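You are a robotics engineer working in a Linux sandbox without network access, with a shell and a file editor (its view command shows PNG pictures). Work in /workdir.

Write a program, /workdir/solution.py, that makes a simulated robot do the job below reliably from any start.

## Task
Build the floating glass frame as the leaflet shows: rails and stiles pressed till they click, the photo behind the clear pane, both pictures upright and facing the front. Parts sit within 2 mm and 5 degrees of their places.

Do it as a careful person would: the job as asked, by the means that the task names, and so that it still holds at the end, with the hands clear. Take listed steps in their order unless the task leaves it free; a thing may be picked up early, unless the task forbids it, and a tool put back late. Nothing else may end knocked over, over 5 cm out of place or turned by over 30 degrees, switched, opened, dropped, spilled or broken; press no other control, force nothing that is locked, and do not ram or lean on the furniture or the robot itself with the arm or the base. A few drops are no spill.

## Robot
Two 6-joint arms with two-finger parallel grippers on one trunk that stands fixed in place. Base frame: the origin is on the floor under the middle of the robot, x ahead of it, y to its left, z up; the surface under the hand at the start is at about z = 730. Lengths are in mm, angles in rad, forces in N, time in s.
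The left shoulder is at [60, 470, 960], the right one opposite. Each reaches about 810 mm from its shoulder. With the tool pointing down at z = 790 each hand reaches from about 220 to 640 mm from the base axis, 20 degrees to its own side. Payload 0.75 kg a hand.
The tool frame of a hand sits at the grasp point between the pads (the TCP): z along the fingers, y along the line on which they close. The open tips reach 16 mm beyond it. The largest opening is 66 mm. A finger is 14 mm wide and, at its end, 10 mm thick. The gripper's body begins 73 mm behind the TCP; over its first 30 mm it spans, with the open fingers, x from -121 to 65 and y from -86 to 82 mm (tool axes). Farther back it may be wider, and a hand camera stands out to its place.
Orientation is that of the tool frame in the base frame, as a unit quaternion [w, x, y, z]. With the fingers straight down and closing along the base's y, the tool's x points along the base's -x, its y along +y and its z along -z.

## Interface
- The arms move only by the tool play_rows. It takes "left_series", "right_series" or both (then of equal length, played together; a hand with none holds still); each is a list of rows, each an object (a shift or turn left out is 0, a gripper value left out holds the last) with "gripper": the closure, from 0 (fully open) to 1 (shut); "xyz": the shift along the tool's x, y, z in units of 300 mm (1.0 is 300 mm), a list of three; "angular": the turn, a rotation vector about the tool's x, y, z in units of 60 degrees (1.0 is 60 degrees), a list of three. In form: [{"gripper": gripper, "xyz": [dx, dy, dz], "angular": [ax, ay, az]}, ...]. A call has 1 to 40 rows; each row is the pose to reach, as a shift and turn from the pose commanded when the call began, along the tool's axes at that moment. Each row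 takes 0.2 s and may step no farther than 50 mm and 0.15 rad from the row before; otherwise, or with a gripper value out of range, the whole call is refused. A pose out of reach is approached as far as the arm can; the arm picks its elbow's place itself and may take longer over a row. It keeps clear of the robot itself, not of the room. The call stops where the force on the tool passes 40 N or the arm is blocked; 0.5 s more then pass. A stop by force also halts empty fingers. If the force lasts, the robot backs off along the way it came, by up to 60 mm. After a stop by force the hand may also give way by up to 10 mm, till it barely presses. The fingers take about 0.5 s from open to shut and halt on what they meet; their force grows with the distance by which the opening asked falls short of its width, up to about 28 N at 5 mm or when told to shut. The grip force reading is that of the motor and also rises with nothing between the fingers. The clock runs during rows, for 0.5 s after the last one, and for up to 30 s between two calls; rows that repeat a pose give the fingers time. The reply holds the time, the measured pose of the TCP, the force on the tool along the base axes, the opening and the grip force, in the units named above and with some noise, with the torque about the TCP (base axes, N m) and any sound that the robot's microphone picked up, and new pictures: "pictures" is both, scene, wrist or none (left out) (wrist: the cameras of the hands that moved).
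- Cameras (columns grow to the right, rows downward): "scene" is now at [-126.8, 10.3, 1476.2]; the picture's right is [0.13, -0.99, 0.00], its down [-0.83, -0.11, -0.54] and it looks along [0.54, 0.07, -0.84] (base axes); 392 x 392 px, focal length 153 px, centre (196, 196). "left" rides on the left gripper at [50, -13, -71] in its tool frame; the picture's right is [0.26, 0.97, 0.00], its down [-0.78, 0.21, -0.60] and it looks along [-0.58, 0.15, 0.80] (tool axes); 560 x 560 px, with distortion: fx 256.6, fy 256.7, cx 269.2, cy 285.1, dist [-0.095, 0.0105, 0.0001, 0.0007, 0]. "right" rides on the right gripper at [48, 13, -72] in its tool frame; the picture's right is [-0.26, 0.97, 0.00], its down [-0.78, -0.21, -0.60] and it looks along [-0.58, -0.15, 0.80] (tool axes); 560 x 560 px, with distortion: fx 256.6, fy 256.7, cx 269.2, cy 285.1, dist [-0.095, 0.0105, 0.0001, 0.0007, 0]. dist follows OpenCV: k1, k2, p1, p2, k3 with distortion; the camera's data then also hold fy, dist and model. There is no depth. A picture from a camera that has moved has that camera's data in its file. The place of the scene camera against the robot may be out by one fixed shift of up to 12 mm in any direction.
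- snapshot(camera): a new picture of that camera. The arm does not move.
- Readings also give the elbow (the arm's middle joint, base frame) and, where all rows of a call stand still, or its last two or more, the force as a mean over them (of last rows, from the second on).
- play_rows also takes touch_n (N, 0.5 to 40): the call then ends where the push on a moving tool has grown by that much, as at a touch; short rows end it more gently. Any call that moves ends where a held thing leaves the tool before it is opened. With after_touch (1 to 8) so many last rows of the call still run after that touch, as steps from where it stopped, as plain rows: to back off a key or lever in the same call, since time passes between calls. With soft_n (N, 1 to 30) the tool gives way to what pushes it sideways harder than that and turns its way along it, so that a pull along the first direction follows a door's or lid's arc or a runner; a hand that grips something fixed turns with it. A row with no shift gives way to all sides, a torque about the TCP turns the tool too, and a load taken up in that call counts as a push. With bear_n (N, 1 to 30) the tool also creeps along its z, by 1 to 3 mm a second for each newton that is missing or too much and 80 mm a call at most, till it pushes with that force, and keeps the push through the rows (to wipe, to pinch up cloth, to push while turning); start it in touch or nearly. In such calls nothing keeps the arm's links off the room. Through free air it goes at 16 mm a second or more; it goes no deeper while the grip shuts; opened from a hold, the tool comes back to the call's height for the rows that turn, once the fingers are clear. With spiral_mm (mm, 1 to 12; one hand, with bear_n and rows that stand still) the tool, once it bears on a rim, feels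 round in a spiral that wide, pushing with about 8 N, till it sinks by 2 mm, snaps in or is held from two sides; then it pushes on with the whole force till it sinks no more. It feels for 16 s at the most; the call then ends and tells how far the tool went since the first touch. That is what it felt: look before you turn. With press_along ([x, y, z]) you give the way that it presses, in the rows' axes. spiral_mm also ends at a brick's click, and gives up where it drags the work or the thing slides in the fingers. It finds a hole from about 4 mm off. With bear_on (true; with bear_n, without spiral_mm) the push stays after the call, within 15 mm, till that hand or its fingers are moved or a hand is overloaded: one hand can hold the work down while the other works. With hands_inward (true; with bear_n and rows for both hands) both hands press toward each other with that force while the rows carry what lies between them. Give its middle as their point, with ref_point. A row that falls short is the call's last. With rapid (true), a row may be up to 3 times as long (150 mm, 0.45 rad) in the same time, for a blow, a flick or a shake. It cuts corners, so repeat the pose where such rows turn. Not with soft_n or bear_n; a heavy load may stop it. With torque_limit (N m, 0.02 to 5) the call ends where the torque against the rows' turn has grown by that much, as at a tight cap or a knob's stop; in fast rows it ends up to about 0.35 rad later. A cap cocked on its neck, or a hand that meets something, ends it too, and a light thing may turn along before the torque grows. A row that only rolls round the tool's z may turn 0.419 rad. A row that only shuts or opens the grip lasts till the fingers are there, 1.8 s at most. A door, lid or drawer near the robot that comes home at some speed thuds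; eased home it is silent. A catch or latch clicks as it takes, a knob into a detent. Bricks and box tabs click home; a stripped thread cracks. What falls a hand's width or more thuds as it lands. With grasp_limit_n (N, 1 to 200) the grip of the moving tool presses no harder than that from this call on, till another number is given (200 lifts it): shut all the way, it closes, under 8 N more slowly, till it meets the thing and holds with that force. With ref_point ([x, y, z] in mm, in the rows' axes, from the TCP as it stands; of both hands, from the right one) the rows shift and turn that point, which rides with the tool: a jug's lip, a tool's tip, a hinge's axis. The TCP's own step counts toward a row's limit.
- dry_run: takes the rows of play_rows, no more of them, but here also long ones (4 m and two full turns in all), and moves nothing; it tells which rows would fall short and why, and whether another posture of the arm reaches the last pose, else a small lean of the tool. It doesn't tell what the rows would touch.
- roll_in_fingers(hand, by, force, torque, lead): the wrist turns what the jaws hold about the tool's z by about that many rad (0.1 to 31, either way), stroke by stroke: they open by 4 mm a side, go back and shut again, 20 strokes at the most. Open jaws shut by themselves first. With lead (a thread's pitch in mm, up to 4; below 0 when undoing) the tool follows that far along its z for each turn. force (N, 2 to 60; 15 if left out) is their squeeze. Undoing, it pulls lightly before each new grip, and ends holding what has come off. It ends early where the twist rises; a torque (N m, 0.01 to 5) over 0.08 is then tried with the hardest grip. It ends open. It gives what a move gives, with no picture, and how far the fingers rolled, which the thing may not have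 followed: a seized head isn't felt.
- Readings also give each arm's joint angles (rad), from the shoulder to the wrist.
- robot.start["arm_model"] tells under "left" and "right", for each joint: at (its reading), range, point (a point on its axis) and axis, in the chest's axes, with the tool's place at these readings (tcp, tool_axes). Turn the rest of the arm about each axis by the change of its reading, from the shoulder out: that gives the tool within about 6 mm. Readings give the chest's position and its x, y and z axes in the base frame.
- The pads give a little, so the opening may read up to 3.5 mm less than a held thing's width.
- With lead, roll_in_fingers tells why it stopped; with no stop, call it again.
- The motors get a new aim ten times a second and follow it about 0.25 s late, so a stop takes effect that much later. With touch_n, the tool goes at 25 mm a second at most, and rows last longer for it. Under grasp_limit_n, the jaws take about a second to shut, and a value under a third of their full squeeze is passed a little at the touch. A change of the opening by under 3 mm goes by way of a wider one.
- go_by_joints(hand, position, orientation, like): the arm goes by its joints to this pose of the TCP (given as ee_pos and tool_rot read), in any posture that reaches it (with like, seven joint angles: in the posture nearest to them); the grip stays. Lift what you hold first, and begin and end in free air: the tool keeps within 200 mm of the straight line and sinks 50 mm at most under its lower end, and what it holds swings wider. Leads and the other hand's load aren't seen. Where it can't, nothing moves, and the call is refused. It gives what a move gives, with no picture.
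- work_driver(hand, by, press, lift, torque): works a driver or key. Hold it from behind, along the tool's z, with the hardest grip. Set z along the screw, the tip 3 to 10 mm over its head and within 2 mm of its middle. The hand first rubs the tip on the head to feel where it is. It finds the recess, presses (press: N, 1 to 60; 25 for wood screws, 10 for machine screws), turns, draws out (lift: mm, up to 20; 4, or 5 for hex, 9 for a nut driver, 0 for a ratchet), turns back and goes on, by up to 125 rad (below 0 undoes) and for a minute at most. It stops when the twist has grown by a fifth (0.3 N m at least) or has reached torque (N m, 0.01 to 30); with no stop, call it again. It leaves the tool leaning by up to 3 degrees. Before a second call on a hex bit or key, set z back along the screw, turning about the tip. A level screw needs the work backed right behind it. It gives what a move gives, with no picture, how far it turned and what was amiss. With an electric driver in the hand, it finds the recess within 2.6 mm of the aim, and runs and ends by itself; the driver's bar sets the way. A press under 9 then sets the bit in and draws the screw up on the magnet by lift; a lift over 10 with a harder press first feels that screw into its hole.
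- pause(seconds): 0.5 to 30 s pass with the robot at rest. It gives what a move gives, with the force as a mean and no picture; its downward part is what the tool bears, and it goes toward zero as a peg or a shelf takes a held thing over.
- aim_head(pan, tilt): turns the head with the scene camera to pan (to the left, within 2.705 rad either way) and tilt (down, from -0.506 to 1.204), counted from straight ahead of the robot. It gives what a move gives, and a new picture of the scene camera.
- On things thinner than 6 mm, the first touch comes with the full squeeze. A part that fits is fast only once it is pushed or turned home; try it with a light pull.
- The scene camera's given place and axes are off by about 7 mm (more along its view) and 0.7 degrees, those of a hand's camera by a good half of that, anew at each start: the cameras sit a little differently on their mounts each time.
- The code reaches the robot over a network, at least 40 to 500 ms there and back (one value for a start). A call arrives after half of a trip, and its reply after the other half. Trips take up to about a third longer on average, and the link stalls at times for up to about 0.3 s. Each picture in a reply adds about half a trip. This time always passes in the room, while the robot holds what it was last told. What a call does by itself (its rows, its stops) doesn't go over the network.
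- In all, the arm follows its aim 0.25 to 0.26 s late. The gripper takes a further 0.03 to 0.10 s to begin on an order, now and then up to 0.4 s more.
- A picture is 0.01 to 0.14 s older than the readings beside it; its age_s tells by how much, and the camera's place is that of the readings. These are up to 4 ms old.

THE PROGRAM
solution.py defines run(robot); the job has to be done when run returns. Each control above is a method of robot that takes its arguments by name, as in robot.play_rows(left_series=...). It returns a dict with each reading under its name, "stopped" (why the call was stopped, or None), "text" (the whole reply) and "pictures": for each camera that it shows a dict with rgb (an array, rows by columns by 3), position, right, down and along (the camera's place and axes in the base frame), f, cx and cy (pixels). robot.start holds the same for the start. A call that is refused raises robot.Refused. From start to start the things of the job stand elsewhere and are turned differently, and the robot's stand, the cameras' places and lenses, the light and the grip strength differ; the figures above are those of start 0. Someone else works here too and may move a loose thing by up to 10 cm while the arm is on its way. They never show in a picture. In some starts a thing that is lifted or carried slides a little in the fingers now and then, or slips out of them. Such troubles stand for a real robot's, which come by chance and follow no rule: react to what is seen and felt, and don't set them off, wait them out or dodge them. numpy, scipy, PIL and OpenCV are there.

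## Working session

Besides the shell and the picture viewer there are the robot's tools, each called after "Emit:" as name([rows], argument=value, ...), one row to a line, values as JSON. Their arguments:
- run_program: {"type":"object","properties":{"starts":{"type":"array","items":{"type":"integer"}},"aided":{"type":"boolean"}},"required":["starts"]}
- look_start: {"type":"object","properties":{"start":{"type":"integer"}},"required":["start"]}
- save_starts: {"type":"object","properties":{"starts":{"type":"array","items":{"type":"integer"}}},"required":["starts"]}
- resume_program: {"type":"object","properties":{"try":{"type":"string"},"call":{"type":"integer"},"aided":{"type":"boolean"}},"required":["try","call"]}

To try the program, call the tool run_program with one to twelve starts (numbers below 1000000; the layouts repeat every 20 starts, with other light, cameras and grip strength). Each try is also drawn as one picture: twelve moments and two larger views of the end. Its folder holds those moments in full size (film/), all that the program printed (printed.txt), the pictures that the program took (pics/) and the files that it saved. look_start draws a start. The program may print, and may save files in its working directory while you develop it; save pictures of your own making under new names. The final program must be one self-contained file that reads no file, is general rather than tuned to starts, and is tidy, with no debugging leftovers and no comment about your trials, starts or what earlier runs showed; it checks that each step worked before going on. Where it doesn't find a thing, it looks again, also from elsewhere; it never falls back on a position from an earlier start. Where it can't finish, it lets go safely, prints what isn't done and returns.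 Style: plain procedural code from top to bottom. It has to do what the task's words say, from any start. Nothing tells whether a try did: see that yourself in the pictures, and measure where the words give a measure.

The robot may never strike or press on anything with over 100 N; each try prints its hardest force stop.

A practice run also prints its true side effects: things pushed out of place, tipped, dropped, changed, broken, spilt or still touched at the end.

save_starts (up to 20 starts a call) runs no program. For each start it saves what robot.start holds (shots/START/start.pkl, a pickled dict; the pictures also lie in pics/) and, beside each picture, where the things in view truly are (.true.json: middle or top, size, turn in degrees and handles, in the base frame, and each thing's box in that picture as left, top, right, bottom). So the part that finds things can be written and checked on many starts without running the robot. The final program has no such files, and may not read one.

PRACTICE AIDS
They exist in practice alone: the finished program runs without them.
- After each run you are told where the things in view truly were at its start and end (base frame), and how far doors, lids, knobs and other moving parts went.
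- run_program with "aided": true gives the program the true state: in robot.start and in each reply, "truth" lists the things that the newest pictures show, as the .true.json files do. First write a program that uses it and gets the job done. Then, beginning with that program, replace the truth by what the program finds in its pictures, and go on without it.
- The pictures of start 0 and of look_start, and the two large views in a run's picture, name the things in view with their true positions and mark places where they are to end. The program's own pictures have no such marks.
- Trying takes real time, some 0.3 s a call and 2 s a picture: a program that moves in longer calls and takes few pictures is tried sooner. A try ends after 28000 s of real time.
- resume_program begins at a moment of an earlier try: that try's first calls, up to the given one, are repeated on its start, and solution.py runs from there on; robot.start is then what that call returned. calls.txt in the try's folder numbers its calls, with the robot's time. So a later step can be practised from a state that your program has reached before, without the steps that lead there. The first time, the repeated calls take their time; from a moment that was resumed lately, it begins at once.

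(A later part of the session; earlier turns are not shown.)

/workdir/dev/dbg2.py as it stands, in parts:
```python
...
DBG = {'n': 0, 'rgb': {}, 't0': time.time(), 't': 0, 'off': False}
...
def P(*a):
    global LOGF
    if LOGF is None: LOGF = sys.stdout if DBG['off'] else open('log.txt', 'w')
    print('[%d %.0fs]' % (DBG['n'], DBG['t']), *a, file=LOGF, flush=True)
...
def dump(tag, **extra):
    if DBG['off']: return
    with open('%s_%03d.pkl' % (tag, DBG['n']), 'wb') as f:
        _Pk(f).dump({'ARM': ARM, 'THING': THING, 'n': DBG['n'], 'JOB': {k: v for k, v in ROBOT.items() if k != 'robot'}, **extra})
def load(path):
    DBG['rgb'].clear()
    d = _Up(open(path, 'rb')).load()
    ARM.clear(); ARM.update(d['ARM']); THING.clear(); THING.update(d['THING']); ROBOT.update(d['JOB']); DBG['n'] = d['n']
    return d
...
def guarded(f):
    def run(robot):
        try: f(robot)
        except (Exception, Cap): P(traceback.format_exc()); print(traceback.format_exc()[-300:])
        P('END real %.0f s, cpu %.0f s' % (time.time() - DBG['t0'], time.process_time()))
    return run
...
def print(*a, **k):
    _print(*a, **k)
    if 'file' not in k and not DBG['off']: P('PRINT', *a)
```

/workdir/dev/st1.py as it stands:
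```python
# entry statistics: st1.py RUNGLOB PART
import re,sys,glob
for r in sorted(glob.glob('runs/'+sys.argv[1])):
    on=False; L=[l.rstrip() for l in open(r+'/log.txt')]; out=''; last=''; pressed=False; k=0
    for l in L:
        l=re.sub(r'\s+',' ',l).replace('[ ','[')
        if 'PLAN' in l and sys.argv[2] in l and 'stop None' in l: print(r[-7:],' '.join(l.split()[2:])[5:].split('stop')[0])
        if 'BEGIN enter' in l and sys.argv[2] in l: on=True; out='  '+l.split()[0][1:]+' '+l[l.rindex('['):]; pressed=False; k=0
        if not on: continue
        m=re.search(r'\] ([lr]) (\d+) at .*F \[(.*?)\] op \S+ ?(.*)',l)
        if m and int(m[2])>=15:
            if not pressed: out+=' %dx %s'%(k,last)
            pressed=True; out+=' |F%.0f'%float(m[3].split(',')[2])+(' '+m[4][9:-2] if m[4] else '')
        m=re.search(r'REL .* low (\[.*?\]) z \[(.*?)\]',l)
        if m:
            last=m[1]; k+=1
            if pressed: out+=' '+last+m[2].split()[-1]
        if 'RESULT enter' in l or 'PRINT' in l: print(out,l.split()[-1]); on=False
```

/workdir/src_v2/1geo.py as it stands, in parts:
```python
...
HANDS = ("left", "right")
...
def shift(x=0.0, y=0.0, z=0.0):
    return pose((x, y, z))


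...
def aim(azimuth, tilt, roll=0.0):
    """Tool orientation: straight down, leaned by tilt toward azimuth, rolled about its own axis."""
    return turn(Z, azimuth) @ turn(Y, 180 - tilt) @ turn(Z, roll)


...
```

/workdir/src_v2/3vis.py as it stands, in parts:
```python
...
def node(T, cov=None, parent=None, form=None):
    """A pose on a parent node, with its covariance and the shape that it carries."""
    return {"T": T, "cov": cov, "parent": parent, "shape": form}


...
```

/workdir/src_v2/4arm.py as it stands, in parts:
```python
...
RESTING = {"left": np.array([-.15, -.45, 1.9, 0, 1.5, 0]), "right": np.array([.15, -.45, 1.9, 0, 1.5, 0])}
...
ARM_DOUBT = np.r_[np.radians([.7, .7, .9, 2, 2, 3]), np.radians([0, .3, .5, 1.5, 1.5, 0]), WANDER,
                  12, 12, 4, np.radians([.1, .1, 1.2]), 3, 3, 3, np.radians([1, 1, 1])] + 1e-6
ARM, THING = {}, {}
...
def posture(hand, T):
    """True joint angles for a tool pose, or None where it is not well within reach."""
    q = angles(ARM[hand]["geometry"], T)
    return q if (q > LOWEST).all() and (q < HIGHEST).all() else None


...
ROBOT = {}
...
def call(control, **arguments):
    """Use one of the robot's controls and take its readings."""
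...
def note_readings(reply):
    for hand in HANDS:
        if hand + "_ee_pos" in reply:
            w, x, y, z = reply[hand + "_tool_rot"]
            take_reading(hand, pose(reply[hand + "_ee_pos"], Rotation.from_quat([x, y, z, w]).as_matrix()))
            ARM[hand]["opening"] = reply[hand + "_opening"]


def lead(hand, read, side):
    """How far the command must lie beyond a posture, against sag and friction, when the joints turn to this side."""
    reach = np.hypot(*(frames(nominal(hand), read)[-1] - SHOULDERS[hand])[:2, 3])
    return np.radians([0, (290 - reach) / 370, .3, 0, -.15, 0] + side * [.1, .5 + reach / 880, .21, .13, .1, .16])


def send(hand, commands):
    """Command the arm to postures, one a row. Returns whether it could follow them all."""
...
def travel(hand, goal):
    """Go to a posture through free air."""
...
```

```bash
cd /workdir && grep -l "left the tool" runs/*/log.txt; for f in $(grep -l "left the tool" runs/*/log.txt); do echo == $f; grep -B4 -A1 "left the tool" $f | grep -v PRINT | sed 's/  */ /g' | cut -c1-170 | head -14; done; sed -n 250,260p runs/021_start26/calls.txt | cut -c1-200; cat runs/021_start26/printed.txt | head -30
```

```text
runs/017_start8/log.txt
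runs/021_start26/log.txt
runs/021_start30/log.txt
== runs/017_start8/log.txt
[441 851s] top rail moved [-0. -0.54 0.05 0.11 -0.08 -0.04] at [-151.41 -164.5 -19.58 1.59 0.43 -131.75] sd [0.44 0.43 0.28 0.15 0.29 0.15]
[442 853s] l 3 at [311.43 -14.77 762.15] F [0.3, 1.0, 0.2] op 46.7 
[442 853s] miss [ 0.93 -0.03 0.68] [ 0.06 -0.06 0.28] dq [ 0.04 0.02 -0.21 0.17 0.25 -0.33] side [-1 1 1 1 -1 -1]
[443 855s] l 1 at [311.2 -15.14 761.84] F [0.9, 0.9, 1.5] op 26.8 
[444 858s] l 8 at [310.08 -13.13 791.3 ] F [0.9, -2.7, 0.6] op 0.2 stopped in row 8 (left hand): the held thing left the tool; the commanded pose is now the measured one 
[444 858s] miss [-1.12 2.01 -5.55] [ 0.25 0.19 -0.21] dq [ 0.03 0.34 0.52 -0.09 -0.58 0.23] side [-1 -1 -1 -1 1 1]
== runs/021_start26/log.txt
[255 516s] CHECKPOINT held photo pane
[255 516s] BEGIN carry_over photo pane
[256 524s] r 24 at [ 300.12 -435.57 1094.64] F [3.7, 1.0, 2.9] op 35.6 
[256 524s] miss [-1.76 -0.26 -2.16] [0.52 0.21 0.22] dq [-0.52 -0.3 0.62 0.68 -0.19 -0.68] side [-1 -1 1 1 1 -1]
[257 527s] l 20 at [ 503.54 319.81 1051.68] F [0.2, 0.5, 1.5] op 0.0 stopped in row 8 (left hand): the held thing left the tool; the commanded pose is now the measured on
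== runs/021_start30/log.txt
[675 1149s] l 3 at [ 411.04 121.39 1022.76] F [0.8, -0.3, 2.2] op 65.8 ['stops so far: 1'] 
[676 1150s] r 3 at [457.72 -40.67 940.91] F [-8.0, -9.5, 0.2] op 26.6 ['stops so far: 1'] 
[676 1150s] PLAN backdrop right cost 2.6 pad [ 0. -45. 203.] dir [ 0. 0.74 -0.67] camx [-0. -0.67 -0.74] stop None 0.8s
[677 1152s] r 1 at [457.8 -40.68 940.91] F [-7.8, -8.5, -0.6] op 26.6 ['stops so far: 1'] 
[678 1154s] r 35 at [470.88 -66.89 961.55] F [-6.8, -4.0, -2.1] op 22.7 stopped in row 8 (right hand): the held thing left the tool; the commanded pose is now the measure
[679 1156s] l 3 at [ 410.48 121.16 1022.01] F [1.8, -1.0, 1.9] op 65.8 ['stops so far: 1'] 
250 510.4 s play_rows
251 510.7 s snapshot
252 512.8 s play_rows
253 514.0 s play_rows
254 516.5 s play_rows
255 516.8 s snapshot
256 524.1 s play_rows
257 526.9 s play_rows
258 528.4 s play_rows
259 529.9 s play_rows
260 531.3 s play_rows
The bottom rail is in its place.
The first stile is in its place.
The second stile is in its place.
the photo pane has slipped out of the fingers; trying again
the photo pane is not where it was; trying again
the photo pane is not where it was; trying again
the photo pane is not where it was; trying again
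the photo pane is not where it was; trying again
the photo pane is not where it was; trying again
Giving up: the photo pane could not be fitted. Not fitted: photo pane, clear pane, top rail, backdrop.
```

View /workdir/runs/021_start26/film.png

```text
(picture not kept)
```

```bash
cd /workdir && for p in "photo pane" "clear pane" "top rail" "backdrop"; do echo "=== $p"; python dev/st1.py '021*' "$p" | cut -c1-250; done
```

```text
=== photo pane
start21 photo pane left cost 1.3 pad [0. 0. 141.] dir [0. -0.74 -0.67] camx [0. -0.67 0.74] 
  425 [1 1] 5x [-2.4 -4. 154.2] |F-4 [-3.8 0.4 135.6]139.5 True
  470 [1 -1] 5x [-3.9 3.1 153.2] |F-2 [-2.8 0.2 141.3]144.8 |F2 [-4. -0.9 143.3]146.7 |F2 [-8.2 -2.9 142.9]145.7 False
  499 [1 1] 4x [-1.4 -1.9 154.1] |F-3 [-2.9 0.3 134.2]138.2 True
start23 photo pane left cost 0.6 pad [0. 0. 134.] dir [0. -0.57 -0.82] camx [-0. 0.82 -0.57] 
  247 [1 1] 1x [-1.3 -3.2 154.3] |F-0 [-3.2 -0.3 132.5]136.1 True
start24 photo pane left cost 2.0 pad [0. 13.12 141. ] dir [0. -0.87 -0.5 ] camx [-0. 0.5 -0.87] 
  398 [1 1] 5x [-0.9 -2.3 153.6] |F-2 [-1.8 -0.1 127.9]131.8 True
start26 photo pane left cost 0.6 pad [0. 0. 134.] dir [0. -0.57 -0.82] camx [0. -0.82 0.57] 
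start26 photo pane left cost 0.6 pad [0. 0. 134.] dir [0. -0.57 -0.82] camx [0. -0.82 0.57] 
start26 photo pane left cost 0.6 pad [0. 0. 134.] dir [0. -0.57 -0.82] camx [0. -0.82 0.57] 
start26 photo pane left cost 0.6 pad [0. 0. 134.] dir [0. -0.57 -0.82] camx [0. -0.82 0.57] 
start26 photo pane left cost 0.6 pad [0. 0. 134.] dir [0. -0.57 -0.82] camx [0. -0.82 0.57] 
start26 photo pane left cost 0.6 pad [0. 0. 134.] dir [0. -0.57 -0.82] camx [0. -0.82 0.57] 
start30 photo pane left cost 1.3 pad [0. 0. 141.] dir [0. -0.74 -0.67] camx [0. -0.67 0.74] 
  264 [1 1] 5x [-1.6 -2.3 155.1] |F-2 [-1.3 0. 129.9]133.9 True
start31 photo pane left cost 0.3 pad [0. 0. 134.] dir [0. -0.34 -0.94] camx [0. -0.94 0.34] 
  291 [1 1] 1x [-1.3 -3.1 155.6] |F-5 [-3.5 0.5 135.1]138.7 True
=== clear pane
start21 clear pane left cost 1.3 pad [0. 0. 141.] dir [0. -0.74 -0.67] camx [0. -0.67 0.74] 
  557 [1 1] 4x [-3. -0.8 153.8] |F2 [-0.1 0.5 132.9]133.7 True
  595 [1 -1] 2x [-3.8 0.4 149.5] |F5 [0.8 -1.3 143.6]144.1 |F-4 [2.7 -0.7 127. ]128.5 True
  630 [1 1] 4x [-4. -1. 149.1] |F2 [2.1 2.7 143.7]144.7 False
  650 [1 -1] 5x [-2.3 -0.4 151.7] |F1 [-0.2 0.7 134.1]135.3 True
  707 [1 1] 5x [-5.3 0.4 154.6] |F-2 [-0. 0.6 125.1]126.4 True
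  748 [1 -1] 1x [-1.9 1.2 155.6] |F-3 [-0.1 0.5 124.3]126.6 True
  777 [1 1] 5x [-3.4 -3.2 154.9] |F1 [4.7 5.1 139.9]140.6 False
  800 [1 -1] 3x [-3.2 0.7 153.9] |F-3 [0.3 -0.1 136.7]137.7 True
start23 clear pane left cost 1.1 pad [0. 0. 141.] dir [0. 0.57 -0.82] camx [-0. -0.82 -0.57] 
  300 [1 1] 2x [-3.3 -1.1 154.8] |F2 [5.3 5.2 141.2]142.1 False
  314 [1 -1] 3x [-2.5 0.8 153.1] |F-0 [-0.7 -0.8 126.8]128.4 True
start24 clear pane left cost 1.5 pad [0. 0. 141.] dir [0. -0.87 -0.5 ] camx [0. -0.5 0.87] 
  454 [1 1] 2x [-2.4 -1. 153.8] |F5 [5.1 3.2 142. ]143.2 False
  468 [1 -1] 5x [-1.3 0.1 153.1] |F1 [2.8 -1. 131.7]133.5 True
  512 [1 1] 5x [-4.1 -2.3 152.8] |F-4 [-0.2 0.1 132.2]132.3 True
  553 [1 -1] 1x [-3.5 1.2 154.8] |F2 [5.6 3.5 141.4]142.5 False
  571 [1 1] 3x [-3.8 -0.4 154.2] |F9 [8.6 8.2 142.2]143.6 False
  588 [1 -1] 2x [-2.3 1.1 153.9] |F-2 [0.9 0.6 123.9]126.6 True
start30 clear pane left cost 1.3 pad [0. 0. 141.] dir [0. -0.74 -0.67] camx [-0. 0.67 -0.74] 
  323 [1 1] 3x [-3. -0.3 153.8] |F-5 [6.4 6.6 140.1]140.4 False
  340 [1 -1] 4x [-2.6 1. 149.4] |F7 [4.7 -1.1 144.8]146.3 False
  360 [1 1] 2x [-2.2 -0.5 151.9] |F-0 [6.1 5. 140.5]140.8 False
  374 [1 -1] 5x [-2.1 2.6 151.9] |F5 [8.4 -0.2 141.4]141.7 False
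  403 [1 1] 2x [-1.9 -0.7 153.1] |F-4 [7. 5.9 140.5]140.8 False
  417 [1 -1] 5x [-3.9 -0.5 150.1] |F-0 [3.3 0.4 137.8]138.9 True
start31 clear pane left cost 1.1 pad [0. 0. 141.] dir [0. 0.57 -0.82] camx [-0. -0.82 -0.57] 
  342 [1 1] 1x [-2.6 -0.5 155.3] |F1 [-2.4 2.8 142.9]144.6 False
  353 [1 -1] 5x [-5.2 2.7 151.1] |F5 [-3.7 3.4 137.3]142.1 |F9 [-1.3 2.2 139.3]142.2 |F1 [-0.5 0.3 122.8]125.1 True
=== top rail
start23 top rail left cost 0.4 pad [0. 0. 10.] dir [0. -0.26 -0.97] camx [-0. 0.97 -0.26] 
  384 [1 1] 3x [-0.7 -0.2 15. ] |F-0 [-0.3 -0.3 2. ]4.9 True
start24 top rail left cost 1.0 pad [0. 0. 10.] dir [0. 0.64 -0.77] camx [-0. -0.77 -0.64] 
  656 [1 1] 5x [1.3 0.2 17.2] |F10 [-1.2 -0.1 1.6]2.1 True
start30 top rail right cost 0.8 pad [0. 0. 10.] dir [0. 0.5 -0.87] camx [-0. -0.87 -0.5 ] 
  484 [1 1] 5x [0.6 1. 11.5] |F12 [1.1 -0.2 10.2]11.7 |F11 [2.5 -0.6 11.3]11.9 |F11 [2.1 -0.7 11.3]11.6 False
  513 [1 -1] 5x [0.4 -0.1 18.7] |F14 [0.4 1.5 9.5]12. |F11 [0.1 0.6 2. ]12.2 |F15 [0.7 0. 10. ]11.7 False
  542 [1 1] 5x [3.6 2.3 27.1] |F16 [3.1 0.3 11.5]11.7 |F15 [4.1 2.1 11.3]11.4 False
  568 [1 -1] 1x [-0.5 -0.5 14.9] |F8 [1.2 1.2 9.9]11.7 |F6 [2.9 1.9 11.4]11.7 |F10 [1.4 0.2 10.7]11.7 False
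start30 top rail right cost 0.8 pad [0. 0. 10.] dir [0. 0.5 -0.87] camx [-0. 0.87 0.5 ] 
  627 [1 1] 5x [-0.6 0.1 15. ] |F10 [-0.6 0.8 1.2]1.7 True
start31 top rail left cost 0.0 pad [0. 0. 10.] dir [0. 0. -1.] camx [-0. 1. 0.] 
  434 [1 1] 4x [0.7 -0.4 15.8] |F16 [1.7 0.2 11.6]12.4 |F15 [0.7 -0.1 11.6]12.4 |F18 [1.3 -0.1 11.6]12.6 False
  460 [1 -1] 2x [0.7 -0.5 14.6] |F5 [-0.4 -1. 1.6]2.9 True
=== backdrop
start23 backdrop right cost 2.8 pad [0. -45. 203.] dir [0. 0.87 -0.5 ] camx [-0. 0.5 0.87] 
  420 [-1 1] 5x [2.7 -1. 18.1] |F2 [-0.2 -0.7 -4.4]-1.8 True
start24 backdrop right cost 3.5 pad [0. -80. 190.] dir [0. 0.97 -0.26] camx [-0. 0.26 0.97] 
  719 [-1 -1] 5x [2.3 7.2 16.9] |F8 [-3.9 5.3 9.3]13.2 False
  742 [-1 1] 5x [0.9 -3. 10.2] |F7 [-9.5 8. 9.4]9.9 False
  765 [-1 -1] 3x [2.9 4.3 12.2] |F4 [-0.8 8.4 0.2]10. |F4 [-6.6 10.5 -1.7]9. False
  785 [-1 1] 4x [3.1 -2.8 15. ] |F7 [-6.8 6.4 9.9]10.1 False
  812 [-1 -1] 4x [1.8 4.1 13.2] |F9 [-6.2 1.2 8.7]9. False
  832 [-1 1] 2x [2.8 -4.3 11.4] |F1 [-0.9 0.2 -4.8]0.3 True
start30 backdrop right cost 2.6 pad [0. -45. 203.] dir [0. 0.74 -0.67] camx [-0. -0.67 -0.74] 
start30 backdrop right cost 2.6 pad [0. -45. 203.] dir [0. 0.74 -0.67] camx [-0. -0.67 -0.74] 
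start30 backdrop right cost 2.6 pad [0. -45. 203.] dir [0. 0.74 -0.67] camx [-0. -0.67 -0.74] 
start31 backdrop right cost 2.8 pad [0. -45. 203.] dir [0. 0.87 -0.5 ] camx [-0. 0.5 0.87] 
  515 [-1 -1] 4x [3. 3.1 10.9] |F2 [-1.3 -1.3 -4.6]-3.6 True
```

```bash
cd /workdir && cat dev/e3.py dev/e4.py dev/e5.py | cut -c1-220; ls runs | tr '\n' ' '; grep -n "pictures" dev/t*.py | head
```

```text
exec(open('dev/off.py').read()); exec(open('dev/dbg2.py').read()); DBG['off']=True
import glob,re
class U(pickle.Unpickler):
    def persistent_load(s,p): return None
rows=[]
for r in sorted(glob.glob('runs/021_*')):
    L=[re.sub(r'\s+',' ',l).replace('[ ','[') for l in open(r+'/log.txt')]
    for i,l in enumerate(L):
        m=re.match(r'\[(\d+) .*miss \[(.*?)\] \[(.*?)\] dq \[(.*?)\] side \[(.*?)\]',l)
        if not m: continue
        n=int(m[1]); mm=re.search(r'\] ([lr]) (\d+) at',L[i-1])
        if not mm or int(mm[2])>5 or not os.path.exists('%s/seen_%03d.pkl'%(r,n-1)) or not os.path.exists('%s/look_%03d.pkl'%(r,n+2)): continue
        h={'l':'left','r':'right'}[mm[1]]
        a=U(open('%s/seen_%03d.pkl'%(r,n-1),'rb')).load()['ARM'][h]; b=U(open('%s/look_%03d.pkl'%(r,n+2),'rb')).load()['ARM'][h]
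        f=lambda s: np.array(s.split(),float)
        rows.append(dict(run=r,n=n,h=h,q=a['read'],moved=np.degrees(b['read']-a['read']),dq=f(m[4]),miss=f(m[2]),s0=a['side'],s1=b['side'],strain=np.degrees(a['command']-a['read']-lead(h,a['read'],.4*a['side']))))
pickle.dump(rows,open('/tmp/moves.pkl','wb')); print(len(rows))
g=lambda k: np.array([r[k] for r in rows])
ok=np.abs(g('strain')).max(1)<.15; print(ok.sum(),'miss rms',np.sqrt((g('miss')[ok]**2).mean(0)))
want=g('moved')-g('dq')
for j in range(6):
    for lab,sel in (('same',g('s0')[:,j]==g('s1')[:,j]),('rev',g('s0')[:,j]!=g('s1')[:,j])):
        sel=sel&ok; s=g('s1')[sel,j]; y=g('dq')[sel,j]*s; w=want[sel,j]*s
        A=np.c_[np.ones(len(w)),w,s]; c=np.linalg.lstsq(A,y,rcond=None)[0]
        print(j,lab,sel.sum(),'want rms %.2f'%np.sqrt((w**2).mean()),'miss mean %.2f rms %.2f'%(y.mean(),np.sqrt((y**2).mean())),'fit',c,'res %.2f'%(y-A@c).std())
import pickle,numpy as np
np.set_printoptions(precision=2,suppress=True,linewidth=200)
rows=pickle.load(open('/tmp/moves.pkl','rb')); g=lambda k: np.array([r[k] for r in rows])
print('strain rms',np.sqrt((g('strain')**2).mean(0)),'median abs',np.median(np.abs(g('strain')),0), 'mean*side',(g('strain')*g('s0')).mean(0))
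print('miss rms',np.sqrt((g('miss')**2).mean(0)),np.median(np.abs(g('miss')),0))
want=g('moved')-g('dq')
for j in range(6):
    for lab,sel in (('same',g('s0')[:,j]==g('s1')[:,j]),('rev ',g('s0')[:,j]!=g('s1')[:,j])):
        sel=sel&(np.abs(g('strain')).max(1)<1.5)
        s=g('s1')[sel,j]; y=g('dq')[sel,j]*s; w=want[sel,j]*s; st=g('strain')[sel,j]*s
        A=np.c_[np.ones(len(w)),w,s,st]; c=np.linalg.lstsq(A,y,rcond=None)[0]
        print(j,lab,sel.sum(),'want med %.2f'%np.median(w),'miss mean %.2f rms %.2f'%(y.mean(),np.sqrt((y**2).mean())),'fit(1,want,side,strain)',c,'res %.2f'%(y-A@c).std())
for r in rows[100:130]: print(r['run'][-2:],r['n'],r['h'][0],'want',(r['moved']-r['dq'])[:3],'dq',r['dq'][:3],'strain',r['strain'][:3],r['s0'][:3],r['s1'][:3],'q',r['q'][1:3])
exec(open('dev/off.py').read())
for run in ('004_start0','005_start0'):
  log=pickle.load(open('runs/%s/log.pkl'%run,'rb')); print(run,len(log),[k for k in log[0] if 'right' not in k])
  if isinstance(log,dict): log=log['log']
  for h in HANDS:
    D=[];M=[];sg=-1 if h=='left' else 1
    for r in log:
        w,x,y,z=r[h+'_tool_rot']; T=pose(r[h+'_ee_pos'],Rotation.from_quat([x,y,z,w]).as_matrix())
        j=np.array(r[h+'_joint angles']); q=np.array([sg*j[0],j[1],j[3],sg*j[4],j[5],sg*j[6]])
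        F=frames(nominal(h),q)[-1]; D.append(tw(inv(F)@T))
        if h in r.get('pictures',{}) and 'cmd' in r: C=camera_pose(r['pictures'][h]); M.append((inv(T)@C,inv(F)@C))
    D=np.array(D); print(h,'pose vs joints mean',D.mean(0),'sd',D.std(0),len(D))
    for k in (0,1):
        if M: d=np.array([tw(m[k]@inv(M[0][k])) for m in M]); print('   mount vs',('pose','joints')[k],'mean',d.mean(0),'sd',d.std(0),len(d))
print(log[3]['text'])
002_start1 003_start0 004_start0 005_start0 006_start0 007_start0 007_start2 007_start4 007_start8 008_start0 008_start8 009_start3 009_start8 010_start3 010_start8 011_start0 011_start10 012_start10 012_start8 013_start10 013_start3 013_start8 014_start3 015_start10 016_start8 017_start1 017_start10 017_start14 017_start3 017_start8 018_start14 018_start3 018_start8 019_start0 020_start21 020_start23 020_start24 020_start26 020_start28 020_start30 020_start31 020_start34 021_start21 021_start23 021_start24 021_start26 021_start28 021_start30 021_start31 021_start34 
```

```bash
cd /workdir && cat build.py && cat > dev/t13.py <<'EOF'
def get_arms(robot):
    ROBOT.update(robot=robot, clicks=0); THING.clear()
    for hand in HANDS:
        ARM[hand] = {"errors": np.zeros(30), "doubt": np.diag(ARM_DOUBT ** 2), "tool": node(np.eye(4)), "side": np.zeros(6)}
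    note_readings(robot.start)
    for hand in HANDS: ARM[hand]["command"] = ARM[hand]["read"] + lead(hand, ARM[hand]["read"], np.zeros(6))
def exp(robot):
    get_arms(robot); D=[]
    r = call('play_rows', left_series=[{}], right_series=[{}], pictures='wrist'); print(list(r['pictures']), r['t']); P(r['text'])
    r = call('play_rows', left_series=[{}], pictures='wrist'); print(list(r['pictures']), r['t'])
    def go(h, cs, tag):
        send(h, cs); D.append((h, tag, DBG['t'], ARM[h]['command'].copy(), ARM[h]['read'].copy()))
    for h in HANDS: travel(h, RESTING[h])
    for h, s in (('left', 1), ('right', -1)):
        for p in ((470, 60*s, 1000), (480, -20*s, 1010)):
            q = posture(h, shift(*p) @ aim(-90*s, 45, 0))
            if q is None: q = posture(h, shift(*p) @ aim(-90*s, 45, 180))
            if q is None: print('no posture', h, p); continue
            travel(h, q)
            c = ARM[h]['command'].copy()
            for k in range(4): go(h, [c], 'hold')
            step = np.radians([.05, .2, .08, .08, .08, .08])
            for sgn, n in ((1, 14), (-1, 26), (1, 26)):
                for k in range(n):
                    c = c + sgn*step; go(h, [c], 'step')
                for k in range(4): go(h, [c], 'hold')
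            c0 = c.copy()
            for k in range(6):
                go(h, [c0 - np.radians([.6, 3.2, 1, .8, .8, .8])]*2, 'back'); go(h, [c0]*2, 'forth')
            for k in range(6):
                go(h, [c0 - np.radians([.6, 3.2, 1, .8, .8, .8])]*2, 'back'); go(h, list(np.linspace(ARM[h]['command'], c0, 7)[1:]), 'slow')
        travel(h, RESTING[h])
    pickle.dump(D, open('D.pkl', 'wb'))
run = guarded(exp)
EOF
python build.py dbg2 t13
```

```text
import sys,glob
src=''.join(open(f).read() for f in sorted(glob.glob('/workdir/src/[0-9]*.py')))
src=src.rstrip('\n')+'\n'
if __name__=='__main__':
    extra=''.join(open('/workdir/dev/'+a+'.py').read() for a in sys.argv[1:])
    open('/workdir/solution.py','w').write(src+extra); compile(src+extra,'s','exec'); print(src.count('\n'),'lines')
1659 lines
```

Emit:
run_program(starts=[0,14,21,24])

```text
start 0: the program ran to its end; ended at 535 s after 434 calls; force stops 0; side effects: none; picture: runs/022_start0/film.png
truly, at the start (base frame, mm): sunset photo pane middle [443.0, 290.0, 816.0], turned -90.0 degrees; clear cover pane middle [518.0, 350.0, 816.0], turned -90.0 degrees; backdrop picture middle [538.0, -205.0, 850.0], turned -90.0 degrees; mortised bottom rail middle [395.0, 299.0, 751.0], turned -98.0 degrees; grooved stile middle [368.0, -132.0, 753.0], turned -88.0 degrees; grooved stile middle [360.0, -186.0, 753.0], turned -93.0 degrees; nailed top rail middle [412.0, -285.0, 747.0], turned -137.0 degrees; floating frame parts board middle [425.0, 50.0, 745.0], turned -90.0 degrees; weighted plinth middle [475.0, 50.0, 749.0], turned -90.0 degrees; round foot middle [520.0, -445.0, 739.0], turned -90.0 degrees
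truly, at the end (base frame, mm): sunset photo pane middle [443.0, 290.0, 816.0], turned -90.0 degrees; clear cover pane middle [518.0, 350.0, 816.0], turned -90.0 degrees; backdrop picture middle [538.0, -205.0, 850.0], turned -90.0 degrees; mortised bottom rail middle [395.0, 299.0, 751.0], turned -98.0 degrees; grooved stile middle [368.0, -132.0, 753.0], turned -88.0 degrees; grooved stile middle [360.0, -186.0, 753.0], turned -93.0 degrees; nailed top rail middle [412.0, -285.0, 747.0], turned -137.0 degrees; round foot middle [520.0, -445.0, 739.0], turned -90.0 degrees; finial collar middle [520.0, -525.0, 735.0], turned -90.0 degrees; ball bead middle [520.0, -615.0, 744.0], turned -90.0 degrees
['right', 'left'] 0.9
['left'] 2.4

start 14: the program ran to its end; ended at 474 s after 434 calls; force stops 0; side effects: none; picture: runs/022_start14/film.png
truly, at the start (base frame, mm): sunset photo pane middle [443.0, 190.0, 816.0], turned -90.0 degrees; clear cover pane middle [518.0, 250.0, 816.0], turned -90.0 degrees; backdrop picture middle [538.0, -305.0, 850.0], turned -90.0 degrees; mortised bottom rail middle [375.0, 187.0, 751.0], turned -107.0 degrees; grooved stile middle [368.0, -232.0, 753.0], turned -88.0 degrees; grooved stile middle [360.0, -286.0, 753.0], turned -93.0 degrees; nailed top rail middle [423.0, -371.0, 747.0], turned -157.0 degrees; floating frame parts board middle [425.0, -50.0, 745.0], turned -90.0 degrees; weighted plinth middle [475.0, -50.0, 749.0], turned -90.0 degrees; round foot middle [520.0, -545.0, 739.0], turned -90.0 degrees; tapered stem middle [610.0, -545.0, 741.0], turned -90.0 degrees
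truly, at the end (base frame, mm): sunset photo pane middle [443.0, 190.0, 816.0], turned -90.0 degrees; clear cover pane middle [518.0, 250.0, 816.0], turned -90.0 degrees; backdrop picture middle [538.0, -305.0, 850.0], turned -90.0 degrees; mortised bottom rail middle [375.0, 187.0, 751.0], turned -107.0 degrees; grooved stile middle [368.0, -232.0, 753.0], turned -88.0 degrees; grooved stile middle [360.0, -286.0, 753.0], turned -93.0 degrees; nailed top rail middle [423.0, -371.0, 747.0], turned -157.0 degrees; round foot middle [520.0, -545.0, 739.0], turned -90.0 degrees
['right', 'left'] 0.9
['left'] 2.0

start 21: the program ran to its end; ended at 411 s after 434 calls; force stops 0; side effects: none; picture: runs/022_start21/film.png
truly, at the start (base frame, mm): sunset photo pane middle [493.0, 240.0, 816.0], turned -90.0 degrees; clear cover pane middle [568.0, 300.0, 816.0], turned -90.0 degrees; backdrop picture middle [588.0, -255.0, 850.0], turned -90.0 degrees; mortised bottom rail middle [434.0, 259.0, 751.0], turned 66.0 degrees; grooved stile middle [418.0, -182.0, 753.0], turned -88.0 degrees; grooved stile middle [410.0, -236.0, 753.0], turned -93.0 degrees; nailed top rail middle [415.0, -320.0, 747.0], turned -2.0 degrees; floating frame parts board middle [475.0, 0.0, 745.0], turned -90.0 degrees; weighted plinth middle [525.0, 0.0, 749.0], turned -90.0 degrees; round foot middle [570.0, -495.0, 739.0], turned -90.0 degrees; finial collar middle [570.0, -575.0, 735.0], turned -90.0 degrees; tapered stem middle [660.0, -495.0, 741.0], turned -90.0 degrees; candle cup middle [660.0, -575.0, 747.0], turned -90.0 degrees; ball bead middle [570.0, -665.0, 744.0], turned -90.0 degrees; spool spindle middle [750.0, -495.0, 745.0], turned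 -90.0 degrees; vase spindle middle [750.0, -575.0, 756.0], turned -90.0 degrees
truly, at the end (base frame, mm): sunset photo pane middle [493.0, 240.0, 816.0], turned -90.0 degrees; clear cover pane middle [568.0, 300.0, 816.0], turned -90.0 degrees; backdrop picture middle [588.0, -255.0, 850.0], turned -90.0 degrees; mortised bottom rail middle [434.0, 259.0, 751.0], turned 66.0 degrees; grooved stile middle [418.0, -182.0, 753.0], turned -88.0 degrees; grooved stile middle [410.0, -236.0, 753.0], turned -93.0 degrees; nailed top rail middle [415.0, -320.0, 747.0], turned -2.0 degrees; round foot middle [570.0, -495.0, 739.0], turned -90.0 degrees
['right', 'left'] 0.8
['left'] 1.7

start 24: the program ran to its end; ended at 404 s after 434 calls; force stops 0; side effects: none; picture: runs/022_start24/film.png
truly, at the start (base frame, mm): sunset photo pane middle [543.0, 290.0, 816.0], turned -90.0 degrees; clear cover pane middle [618.0, 350.0, 816.0], turned -90.0 degrees; backdrop picture middle [638.0, -205.0, 850.0], turned -90.0 degrees; mortised bottom rail middle [478.0, 288.0, 751.0], turned 103.0 degrees; grooved stile middle [468.0, -132.0, 753.0], turned -88.0 degrees; grooved stile middle [460.0, -186.0, 753.0], turned -93.0 degrees; nailed top rail middle [465.0, -270.0, 747.0], turned -2.0 degrees; floating frame parts board middle [525.0, 50.0, 745.0], turned -90.0 degrees; weighted plinth middle [575.0, 50.0, 749.0], turned -90.0 degrees
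truly, at the end (base frame, mm): sunset photo pane middle [543.0, 290.0, 816.0], turned -90.0 degrees; clear cover pane middle [618.0, 350.0, 816.0], turned -90.0 degrees; backdrop picture middle [638.0, -205.0, 850.0], turned -90.0 degrees; mortised bottom rail middle [478.0, 288.0, 751.0], turned 103.0 degrees; grooved stile middle [468.0, -132.0, 753.0], turned -88.0 degrees; grooved stile middle [460.0, -186.0, 753.0], turned -93.0 degrees; nailed top rail middle [465.0, -270.0, 747.0], turned -2.0 degrees
['right', 'left'] 1.3
['left'] 2.2
```

```bash
cd /workdir && cat > dev/e7.py <<'EOF'
import pickle,sys,numpy as np
np.set_printoptions(precision=2,suppress=True,linewidth=200)
D=pickle.load(open('runs/%s/D.pkl'%sys.argv[1],'rb')); a,b=int(sys.argv[2]),int(sys.argv[3])
c0,r0=D[a][3],D[a][4]; print(np.degrees(r0))
for i in range(a,b):
    h,tag,t,c,r=D[i]
    print(i,h[0],tag[:4],'%.0f'%t,'moved',np.degrees(r-r0),'cmd-read',np.degrees(c-r))
EOF
python dev/e7.py 022_start0 0 106 | sed 's/  */ /g'
```

```text
[-33.25 28.1 71.71 -42.41 59.86 72.01]
0 l hold 15 moved [0. 0. 0. 0. 0. 0.] cmd-read [-0.04 -0.28 0.16 0.03 -0.04 0.06]
1 l hold 16 moved [-0. 0.02 -0.08 0.02 0.04 -0.04] cmd-read [-0.03 -0.3 0.24 0.01 -0.08 0.1 ]
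2 l hold 17 moved [ 0. 0.04 -0.1 0.02 0.05 -0.05] cmd-read [-0.04 -0.32 0.26 0.01 -0.09 0.11]
3 l hold 18 moved [-0.04 0.06 -0.21 0.2 0.08 -0.1 ] cmd-read [ 0. -0.34 0.37 -0.17 -0.12 0.16]
4 l step 19 moved [-0.04 0.05 -0.18 -0.07 -0.06 0.14] cmd-read [ 0.05 -0.12 0.42 0.18 0.09 -0. ]
5 l step 20 moved [-0.06 0.07 -0.17 0.03 -0.14 0.12] cmd-read [0.12 0.06 0.49 0.16 0.26 0.1 ]
6 l step 22 moved [-0.02 0.22 0.09 -0.13 -0.21 0.74] cmd-read [ 0.14 0.1 0.31 0.4 0.41 -0.44]
7 l step 23 moved [ 0.04 0.67 -0. 0.12 0.15 0.69] cmd-read [ 0.12 -0.15 0.48 0.23 0.13 -0.31]
8 l step 24 moved [0.04 0.73 0.04 0.23 0. 0.65] cmd-read [ 0.17 -0.01 0.52 0.2 0.36 -0.19]
9 l step 25 moved [0.05 0.93 0.15 0.39 0.23 0.78] cmd-read [ 0.21 -0.01 0.49 0.12 0.2 -0.24]
10 l step 26 moved [0.09 1.1 0.18 0.41 0.3 0.86] cmd-read [ 0.22 0.02 0.54 0.18 0.22 -0.24]
11 l step 27 moved [0.27 1.37 0.13 0.39 0.33 1.02] cmd-read [ 0.09 -0.05 0.67 0.28 0.27 -0.32]
12 l step 28 moved [0.27 1.79 0.18 0.56 0.47 1.06] cmd-read [ 0.14 -0.27 0.7 0.19 0.21 -0.28]
13 l step 29 moved [0.27 1.8 0.21 0.55 0.44 1.08] cmd-read [ 0.19 -0.07 0.75 0.28 0.32 -0.22]
14 l step 30 moved [0.29 2.05 0.17 0.82 0.78 0.93] cmd-read [ 0.23 -0.13 0.87 0.1 0.06 0. ]
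15 l step 31 moved [0.3 2.15 0.28 0.74 0.63 1.1 ] cmd-read [ 0.27 -0.03 0.84 0.26 0.29 -0.08]
16 l step 32 moved [0.32 2.35 0.35 1.03 0.78 1.03] cmd-read [ 0.3 -0.03 0.85 0.04 0.22 0.07]
17 l step 33 moved [0.34 2.57 0.47 1.02 0.73 1.2 ] cmd-read [ 0.32 -0.05 0.81 0.14 0.35 -0.02]
18 l hold 34 moved [0.33 2.63 0.41 1.12 0.8 1.03] cmd-read [ 0.33 -0.11 0.87 0.03 0.27 0.15]
19 l hold 36 moved [0.34 2.61 0.48 1.1 0.77 1.08] cmd-read [ 0.33 -0.09 0.8 0.05 0.31 0.1 ]
20 l hold 37 moved [0.35 2.61 0.53 1.07 0.73 1.13] cmd-read [ 0.32 -0.09 0.75 0.08 0.35 0.05]
21 l hold 38 moved [0.41 2.74 0.41 1.01 0.91 1.16] cmd-read [ 0.25 -0.22 0.87 0.14 0.17 0.02]
22 l step 39 moved [0.39 2.67 0.56 1.1 0.86 0.87] cmd-read [ 0.23 -0.34 0.64 -0.03 0.14 0.23]
23 l step 40 moved [0.4 2.72 0.5 1.02 0.75 0.87] cmd-read [ 0.16 -0.59 0.62 -0.03 0.17 0.15]
24 l step 41 moved [0.4 2.72 0.51 1.01 0.73 0.88] cmd-read [ 0.11 -0.8 0.53 -0.1 0.1 0.06]
25 l step 42 moved [0.4 2.72 0.48 0.82 0.73 1.04] cmd-read [ 0.07 -0.99 0.48 0.01 0.03 -0.18]
26 l step 43 moved [0.4 2.74 0.38 0.74 0.84 1. ] cmd-read [ 0.02 -1.22 0.5 0.01 -0.16 -0.22]
27 l step 44 moved [0.38 2.66 0.46 0.44 0.56 1.14] cmd-read [-0.02 -1.34 0.34 0.24 0.04 -0.44]
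28 l step 46 moved [0.27 2.71 0.27 0.52 0.44 0.55] cmd-read [ 0.04 -1.59 0.45 0.07 0.07 0.07]
29 l step 47 moved [0.32 2.71 0.28 0.27 0.39 0.9 ] cmd-read [-0.06 -1.79 0.36 0.25 0.05 -0.36]
30 l step 48 moved [0.29 2.64 0.3 0.21 0.28 0.83] cmd-read [-0.07 -1.91 0.26 0.22 0.08 -0.37]
31 l step 49 moved [0.21 2.61 0.21 0.38 0.26 0.65] cmd-read [-0.04 -2.09 0.27 -0.03 0.02 -0.27]
32 l step 50 moved [0.23 2.63 0.12 0.16 0.15 0.69] cmd-read [-0.11 -2.3 0.28 0.12 0.04 -0.39]
33 l step 51 moved [0.14 2.6 0.02 0.26 0.08 0.19] cmd-read [-0.07 -2.47 0.3 -0.07 0.04 0.03]
34 l step 52 moved [ 0.1 2.58 -0.29 0.24 0.12 0.12] cmd-read [-0.08 -2.66 0.53 -0.13 -0.08 0.02]
35 l step 53 moved [-0.03 2.35 -0.09 0.14 -0.07 0.28] cmd-read [-0.01 -2.63 0.25 -0.11 0.03 -0.22]
36 l step 54 moved [-0.03 2.07 -0.29 -0.04 -0.24 0.15] cmd-read [-0.05 -2.55 0.37 -0.01 0.12 -0.17]
37 l step 55 moved [-0.06 2. -0.29 0.02 -0.26 -0.08] cmd-read [-0.08 -2.68 0.29 -0.14 0.06 -0.02]
38 l step 56 moved [-0.03 1.77 -0.36 -0.51 -0.21 0.21] cmd-read [-0.16 -2.65 0.28 0.3 -0.07 -0.39]
39 l step 57 moved [-0.1 1.67 -0.42 -0.38 -0.29 0.07] cmd-read [-0.14 -2.75 0.26 0.09 -0.07 -0.33]
40 l step 58 moved [-0.17 1.45 -0.5 -0.38 -0.34 -0.18] cmd-read [-0.12 -2.73 0.26 0.01 -0.11 -0.16]
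41 l step 60 moved [-0.19 1.27 -0.62 -0.71 -0.34 -0.16] cmd-read [-0.15 -2.75 0.3 0.27 -0.18 -0.26]
42 l step 61 moved [-0.25 1.04 -0.87 -0.72 -0.39 -0.55] cmd-read [-0.13 -2.72 0.47 0.19 -0.21 0.05]
43 l step 62 moved [-0.33 0.8 -1.09 -0.62 -0.42 -0.73] cmd-read [-0.1 -2.68 0.61 0.01 -0.26 0.15]
44 l step 63 moved [-0.42 0.65 -1.09 -0.56 -0.43 -0.8 ] cmd-read [-0.06 -2.73 0.53 -0.12 -0.33 0.14]
45 l step 64 moved [-0.42 0.34 -1.15 -0.77 -0.71 -0.47] cmd-read [-0.11 -2.62 0.51 0. -0.13 -0.27]
46 l step 65 moved [-0.44 0.28 -1.24 -0.79 -0.75 -0.61] cmd-read [-0.14 -2.76 0.52 -0.06 -0.17 -0.21]
47 l step 66 moved [-0.46 0.09 -1.31 -1.08 -0.81 -0.67] cmd-read [-0.17 -2.77 0.51 0.15 -0.19 -0.23]
48 l hold 67 moved [-0.49 -0.08 -1.24 -1.11 -0.89 -0.78] cmd-read [-0.15 -2.6 0.44 0.18 -0.11 -0.12]
49 l hold 68 moved [-0.49 -0.04 -1.47 -0.94 -0.73 -0.8 ] cmd-read [-0.15 -2.64 0.67 0.01 -0.27 -0.1 ]
50 l hold 69 moved [-0.46 -0.1 -1.37 -1.16 -0.84 -0.72] cmd-read [-0.17 -2.58 0.57 0.23 -0.16 -0.18]
51 l hold 70 moved [-0.45 -0.19 -1.29 -1.19 -0.87 -0.59] cmd-read [-0.18 -2.49 0.49 0.26 -0.13 -0.31]
52 l step 71 moved [-0.45 -0.18 -1.37 -1.21 -0.8 -0.55] cmd-read [-0.14 -2.3 0.65 0.36 -0.12 -0.27]
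53 l step 72 moved [-0.49 -0.24 -1.09 -1.16 -0.99 -0.36] cmd-read [-0.05 -2.04 0.45 0.39 0.15 -0.38]
54 l step 74 moved [-0.51 -0.24 -1.1 -0.74 -1.01 -0.46] cmd-read [ 0.03 -1.84 0.54 0.05 0.25 -0.2 ]
55 l step 75 moved [-0.51 -0.24 -1.1 -0.74 -1.01 -0.46] cmd-read [ 0.08 -1.64 0.62 0.13 0.33 -0.12]
56 l step 76 moved [-0.46 -0.22 -0.92 -0.97 -1.02 -0.07] cmd-read [ 0.08 -1.46 0.52 0.44 0.41 -0.43]
57 l step 77 moved [-0.45 -0.23 -0.9 -0.87 -0.83 -0.17] cmd-read [ 0.11 -1.25 0.58 0.42 0.3 -0.25]
58 l step 78 moved [-0.44 -0.25 -0.89 -0.86 -0.81 -0.17] cmd-read [ 0.15 -1.03 0.65 0.5 0.37 -0.17]
59 l step 79 moved [-0.45 -0.29 -0.82 -0.4 -0.83 -0.26] cmd-read [ 0.21 -0.79 0.66 0.11 0.47 -0. ]
60 l step 80 moved [-0.36 -0.29 -0.72 -0.38 -0.6 -0.06] cmd-read [ 0.18 -0.59 0.64 0.17 0.32 -0.12]
61 l step 81 moved [-0.24 -0.19 -0.98 -0.16 -0.31 -0.11] cmd-read [ 0.11 -0.48 0.98 0.03 0.11 0.01]
62 l step 82 moved [-0.26 -0.14 -0.87 -0.08 -0.21 -0.05] cmd-read [ 0.17 -0.34 0.95 0.04 0.09 0.03]
63 l step 83 moved [-0.15 -0.15 -0.43 -0.45 -0.26 0.37] cmd-read [ 0.11 -0.13 0.59 0.48 0.22 -0.31]
64 l step 84 moved [-0.13 0.06 -0.28 -0.12 -0.03 0.38] cmd-read [ 0.14 -0.13 0.52 0.23 0.07 -0.24]
65 l step 86 moved [-0.09 0.2 -0.3 -0.17 0.14 0.41] cmd-read [ 0.15 -0.08 0.62 0.36 -0.02 -0.19]
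66 l step 87 moved [-0.07 0.3 -0.2 -0.24 -0.12 0.72] cmd-read [ 0.19 0.02 0.6 0.52 0.31 -0.42]
67 l step 88 moved [-0.04 0.52 -0.07 -0.05 0.02 0.65] cmd-read [ 0.2 0. 0.55 0.4 0.25 -0.27]
68 l step 89 moved [0.08 0.65 0.01 0. 0.08 1.05] cmd-read [ 0.14 0.07 0.55 0.43 0.28 -0.59]
69 l step 90 moved [0.07 0.76 0.15 0.31 0.15 0.72] cmd-read [ 0.19 0.16 0.49 0.2 0.29 -0.18]
70 l step 91 moved [0.13 0.9 0.44 0.39 0.11 0.73] cmd-read [ 0.19 0.22 0.28 0.2 0.41 -0.11]
71 l step 92 moved [0.16 1.02 0.51 0.48 0.04 0.82] cmd-read [ 0.2 0.31 0.29 0.2 0.56 -0.12]
72 l step 93 moved [0.23 1.36 0.58 0.52 0.04 0.92] cmd-read [ 0.19 0.17 0.3 0.24 0.64 -0.14]
73 l step 94 moved [0.24 1.85 0.47 0.7 0.31 1.06] cmd-read [ 0.22 -0.13 0.49 0.13 0.45 -0.2 ]
74 l step 96 moved [0.31 1.84 0.67 0.4 0.19 1.45] cmd-read [ 0.2 0.08 0.37 0.51 0.65 -0.51]
75 l step 97 moved [0.33 2.18 0.52 0.68 0.54 1.28] cmd-read [ 0.24 -0.06 0.59 0.31 0.38 -0.26]
76 l step 98 moved [0.42 2.46 0.54 0.77 0.64 1.31] cmd-read [ 0.2 -0.14 0.66 0.3 0.36 -0.21]
77 l step 99 moved [0.42 2.39 0.8 0.89 0.58 1.43] cmd-read [ 0.24 0.13 0.48 0.26 0.5 -0.26]
78 l hold 100 moved [0.43 2.46 0.74 0.94 0.67 1.39] cmd-read [ 0.23 0.06 0.54 0.21 0.41 -0.21]
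79 l hold 101 moved [0.41 2.4 0.89 0.95 0.57 1.35] cmd-read [ 0.26 0.12 0.39 0.2 0.51 -0.17]
80 l hold 102 moved [0.45 2.45 0.95 0.8 0.57 1.49] cmd-read [ 0.21 0.08 0.33 0.36 0.51 -0.31]
81 l hold 103 moved [0.45 2.44 1.04 0.74 0.47 1.5 ] cmd-read [ 0.21 0.08 0.24 0.42 0.61 -0.32]
82 l back 104 moved [0.42 1.78 0.51 0.08 0.38 1.28] cmd-read [-0.36 -2.46 -0.23 0.27 -0.1 -0.9 ]
83 l fort 106 moved [0.49 2.64 0.39 1.15 1. 1.1 ] cmd-read [ 0.18 -0.12 0.89 0.01 0.08 0.08]
84 l back 107 moved [0.15 1.78 0.45 0.17 0.19 0.85] cmd-read [-0.09 -2.46 -0.17 0.18 0.09 -0.47]
85 l fort 108 moved [0.31 2.55 0.64 0.97 0.67 1. ] cmd-read [ 0.35 -0.02 0.64 0.18 0.41 0.18]
86 l back 110 moved [-0.02 1.79 0.5 0.24 0.13 0.7 ] cmd-read [ 0.08 -2.47 -0.22 0.11 0.15 -0.32]
87 l fort 111 moved [0.36 2.73 0.57 0.62 0.59 1.17] cmd-read [ 0.3 -0.21 0.71 0.53 0.48 0.01]
88 l back 112 moved [ 0.22 2.04 -0.02 0.46 0.29 0.69] cmd-read [-0.15 -2.72 0.3 -0.11 -0.02 -0.31]
89 l fort 114 moved [0.59 2.58 0.28 0.89 1.17 1.1 ] cmd-read [ 0.07 -0.06 1. 0.26 -0.09 0.08]
90 l back 115 moved [0.31 1.62 0.41 0.26 0.07 0.95] cmd-read [-0.25 -2.3 -0.13 0.09 0.21 -0.57]
91 l fort 116 moved [0.53 2.33 0.8 0.8 0.69 1.35] cmd-read [ 0.13 0.2 0.48 0.35 0.39 -0.17]
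92 l back 117 moved [0.29 1.67 0.44 0.07 0.1 0.76] cmd-read [-0.22 -2.34 -0.16 0.28 0.18 -0.38]
93 l fort 119 moved [0.49 2.7 0.31 0.92 0.79 1.01] cmd-read [ 0.17 -0.18 0.97 0.23 0.29 0.17]
94 l back 120 moved [0.26 1.82 0.39 0.24 0.05 1.15] cmd-read [-0.2 -2.5 -0.11 0.11 0.22 -0.77]
95 l slow 122 moved [0.44 2.5 0.59 0.89 0.75 1.18] cmd-read [ 0.23 0.02 0.69 0.27 0.33 -0. ]
96 l back 123 moved [0.34 1.87 0.39 0.04 0.16 1.02] cmd-read [-0.27 -2.55 -0.11 0.31 0.12 -0.64]
97 l slow 126 moved [0.49 2.54 0.68 0.72 0.74 1.35] cmd-read [ 0.17 -0.02 0.6 0.43 0.34 -0.17]
98 l back 127 moved [0.2 1.83 0.51 0.16 0.29 1.07] cmd-read [-0.13 -2.51 -0.23 0.19 -0.01 -0.69]
99 l slow 129 moved [0.52 2.47 0.54 0.76 0.64 1.24] cmd-read [ 0.15 0.05 0.74 0.39 0.44 -0.06]
100 l back 130 moved [0.14 1.78 0.44 0.29 0.15 0.8 ] cmd-read [-0.07 -2.46 -0.16 0.06 0.13 -0.42]
101 l slow 132 moved [0.54 2.65 0.43 0.86 0.88 1.42] cmd-read [ 0.13 -0.13 0.85 0.3 0.2 -0.24]
102 l back 134 moved [ 0.1 1.35 0.74 0.21 -0.01 0.72] cmd-read [-0.03 -2.03 -0.46 0.14 0.29 -0.34]
103 l slow 136 moved [0.59 2.43 1.01 0.68 0.73 1.54] cmd-read [ 0.07 0.1 0.27 0.47 0.35 -0.36]
104 l back 137 moved [0.36 1.74 0.16 0.39 0.56 0.81] cmd-read [-0.3 -2.42 0.12 -0.04 -0.28 -0.43]
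105 l slow 139 moved [0.59 2.54 0.5 0.87 0.65 1.36] cmd-read [ 0.07 -0.02 0.78 0.28 0.43 -0.18]
```

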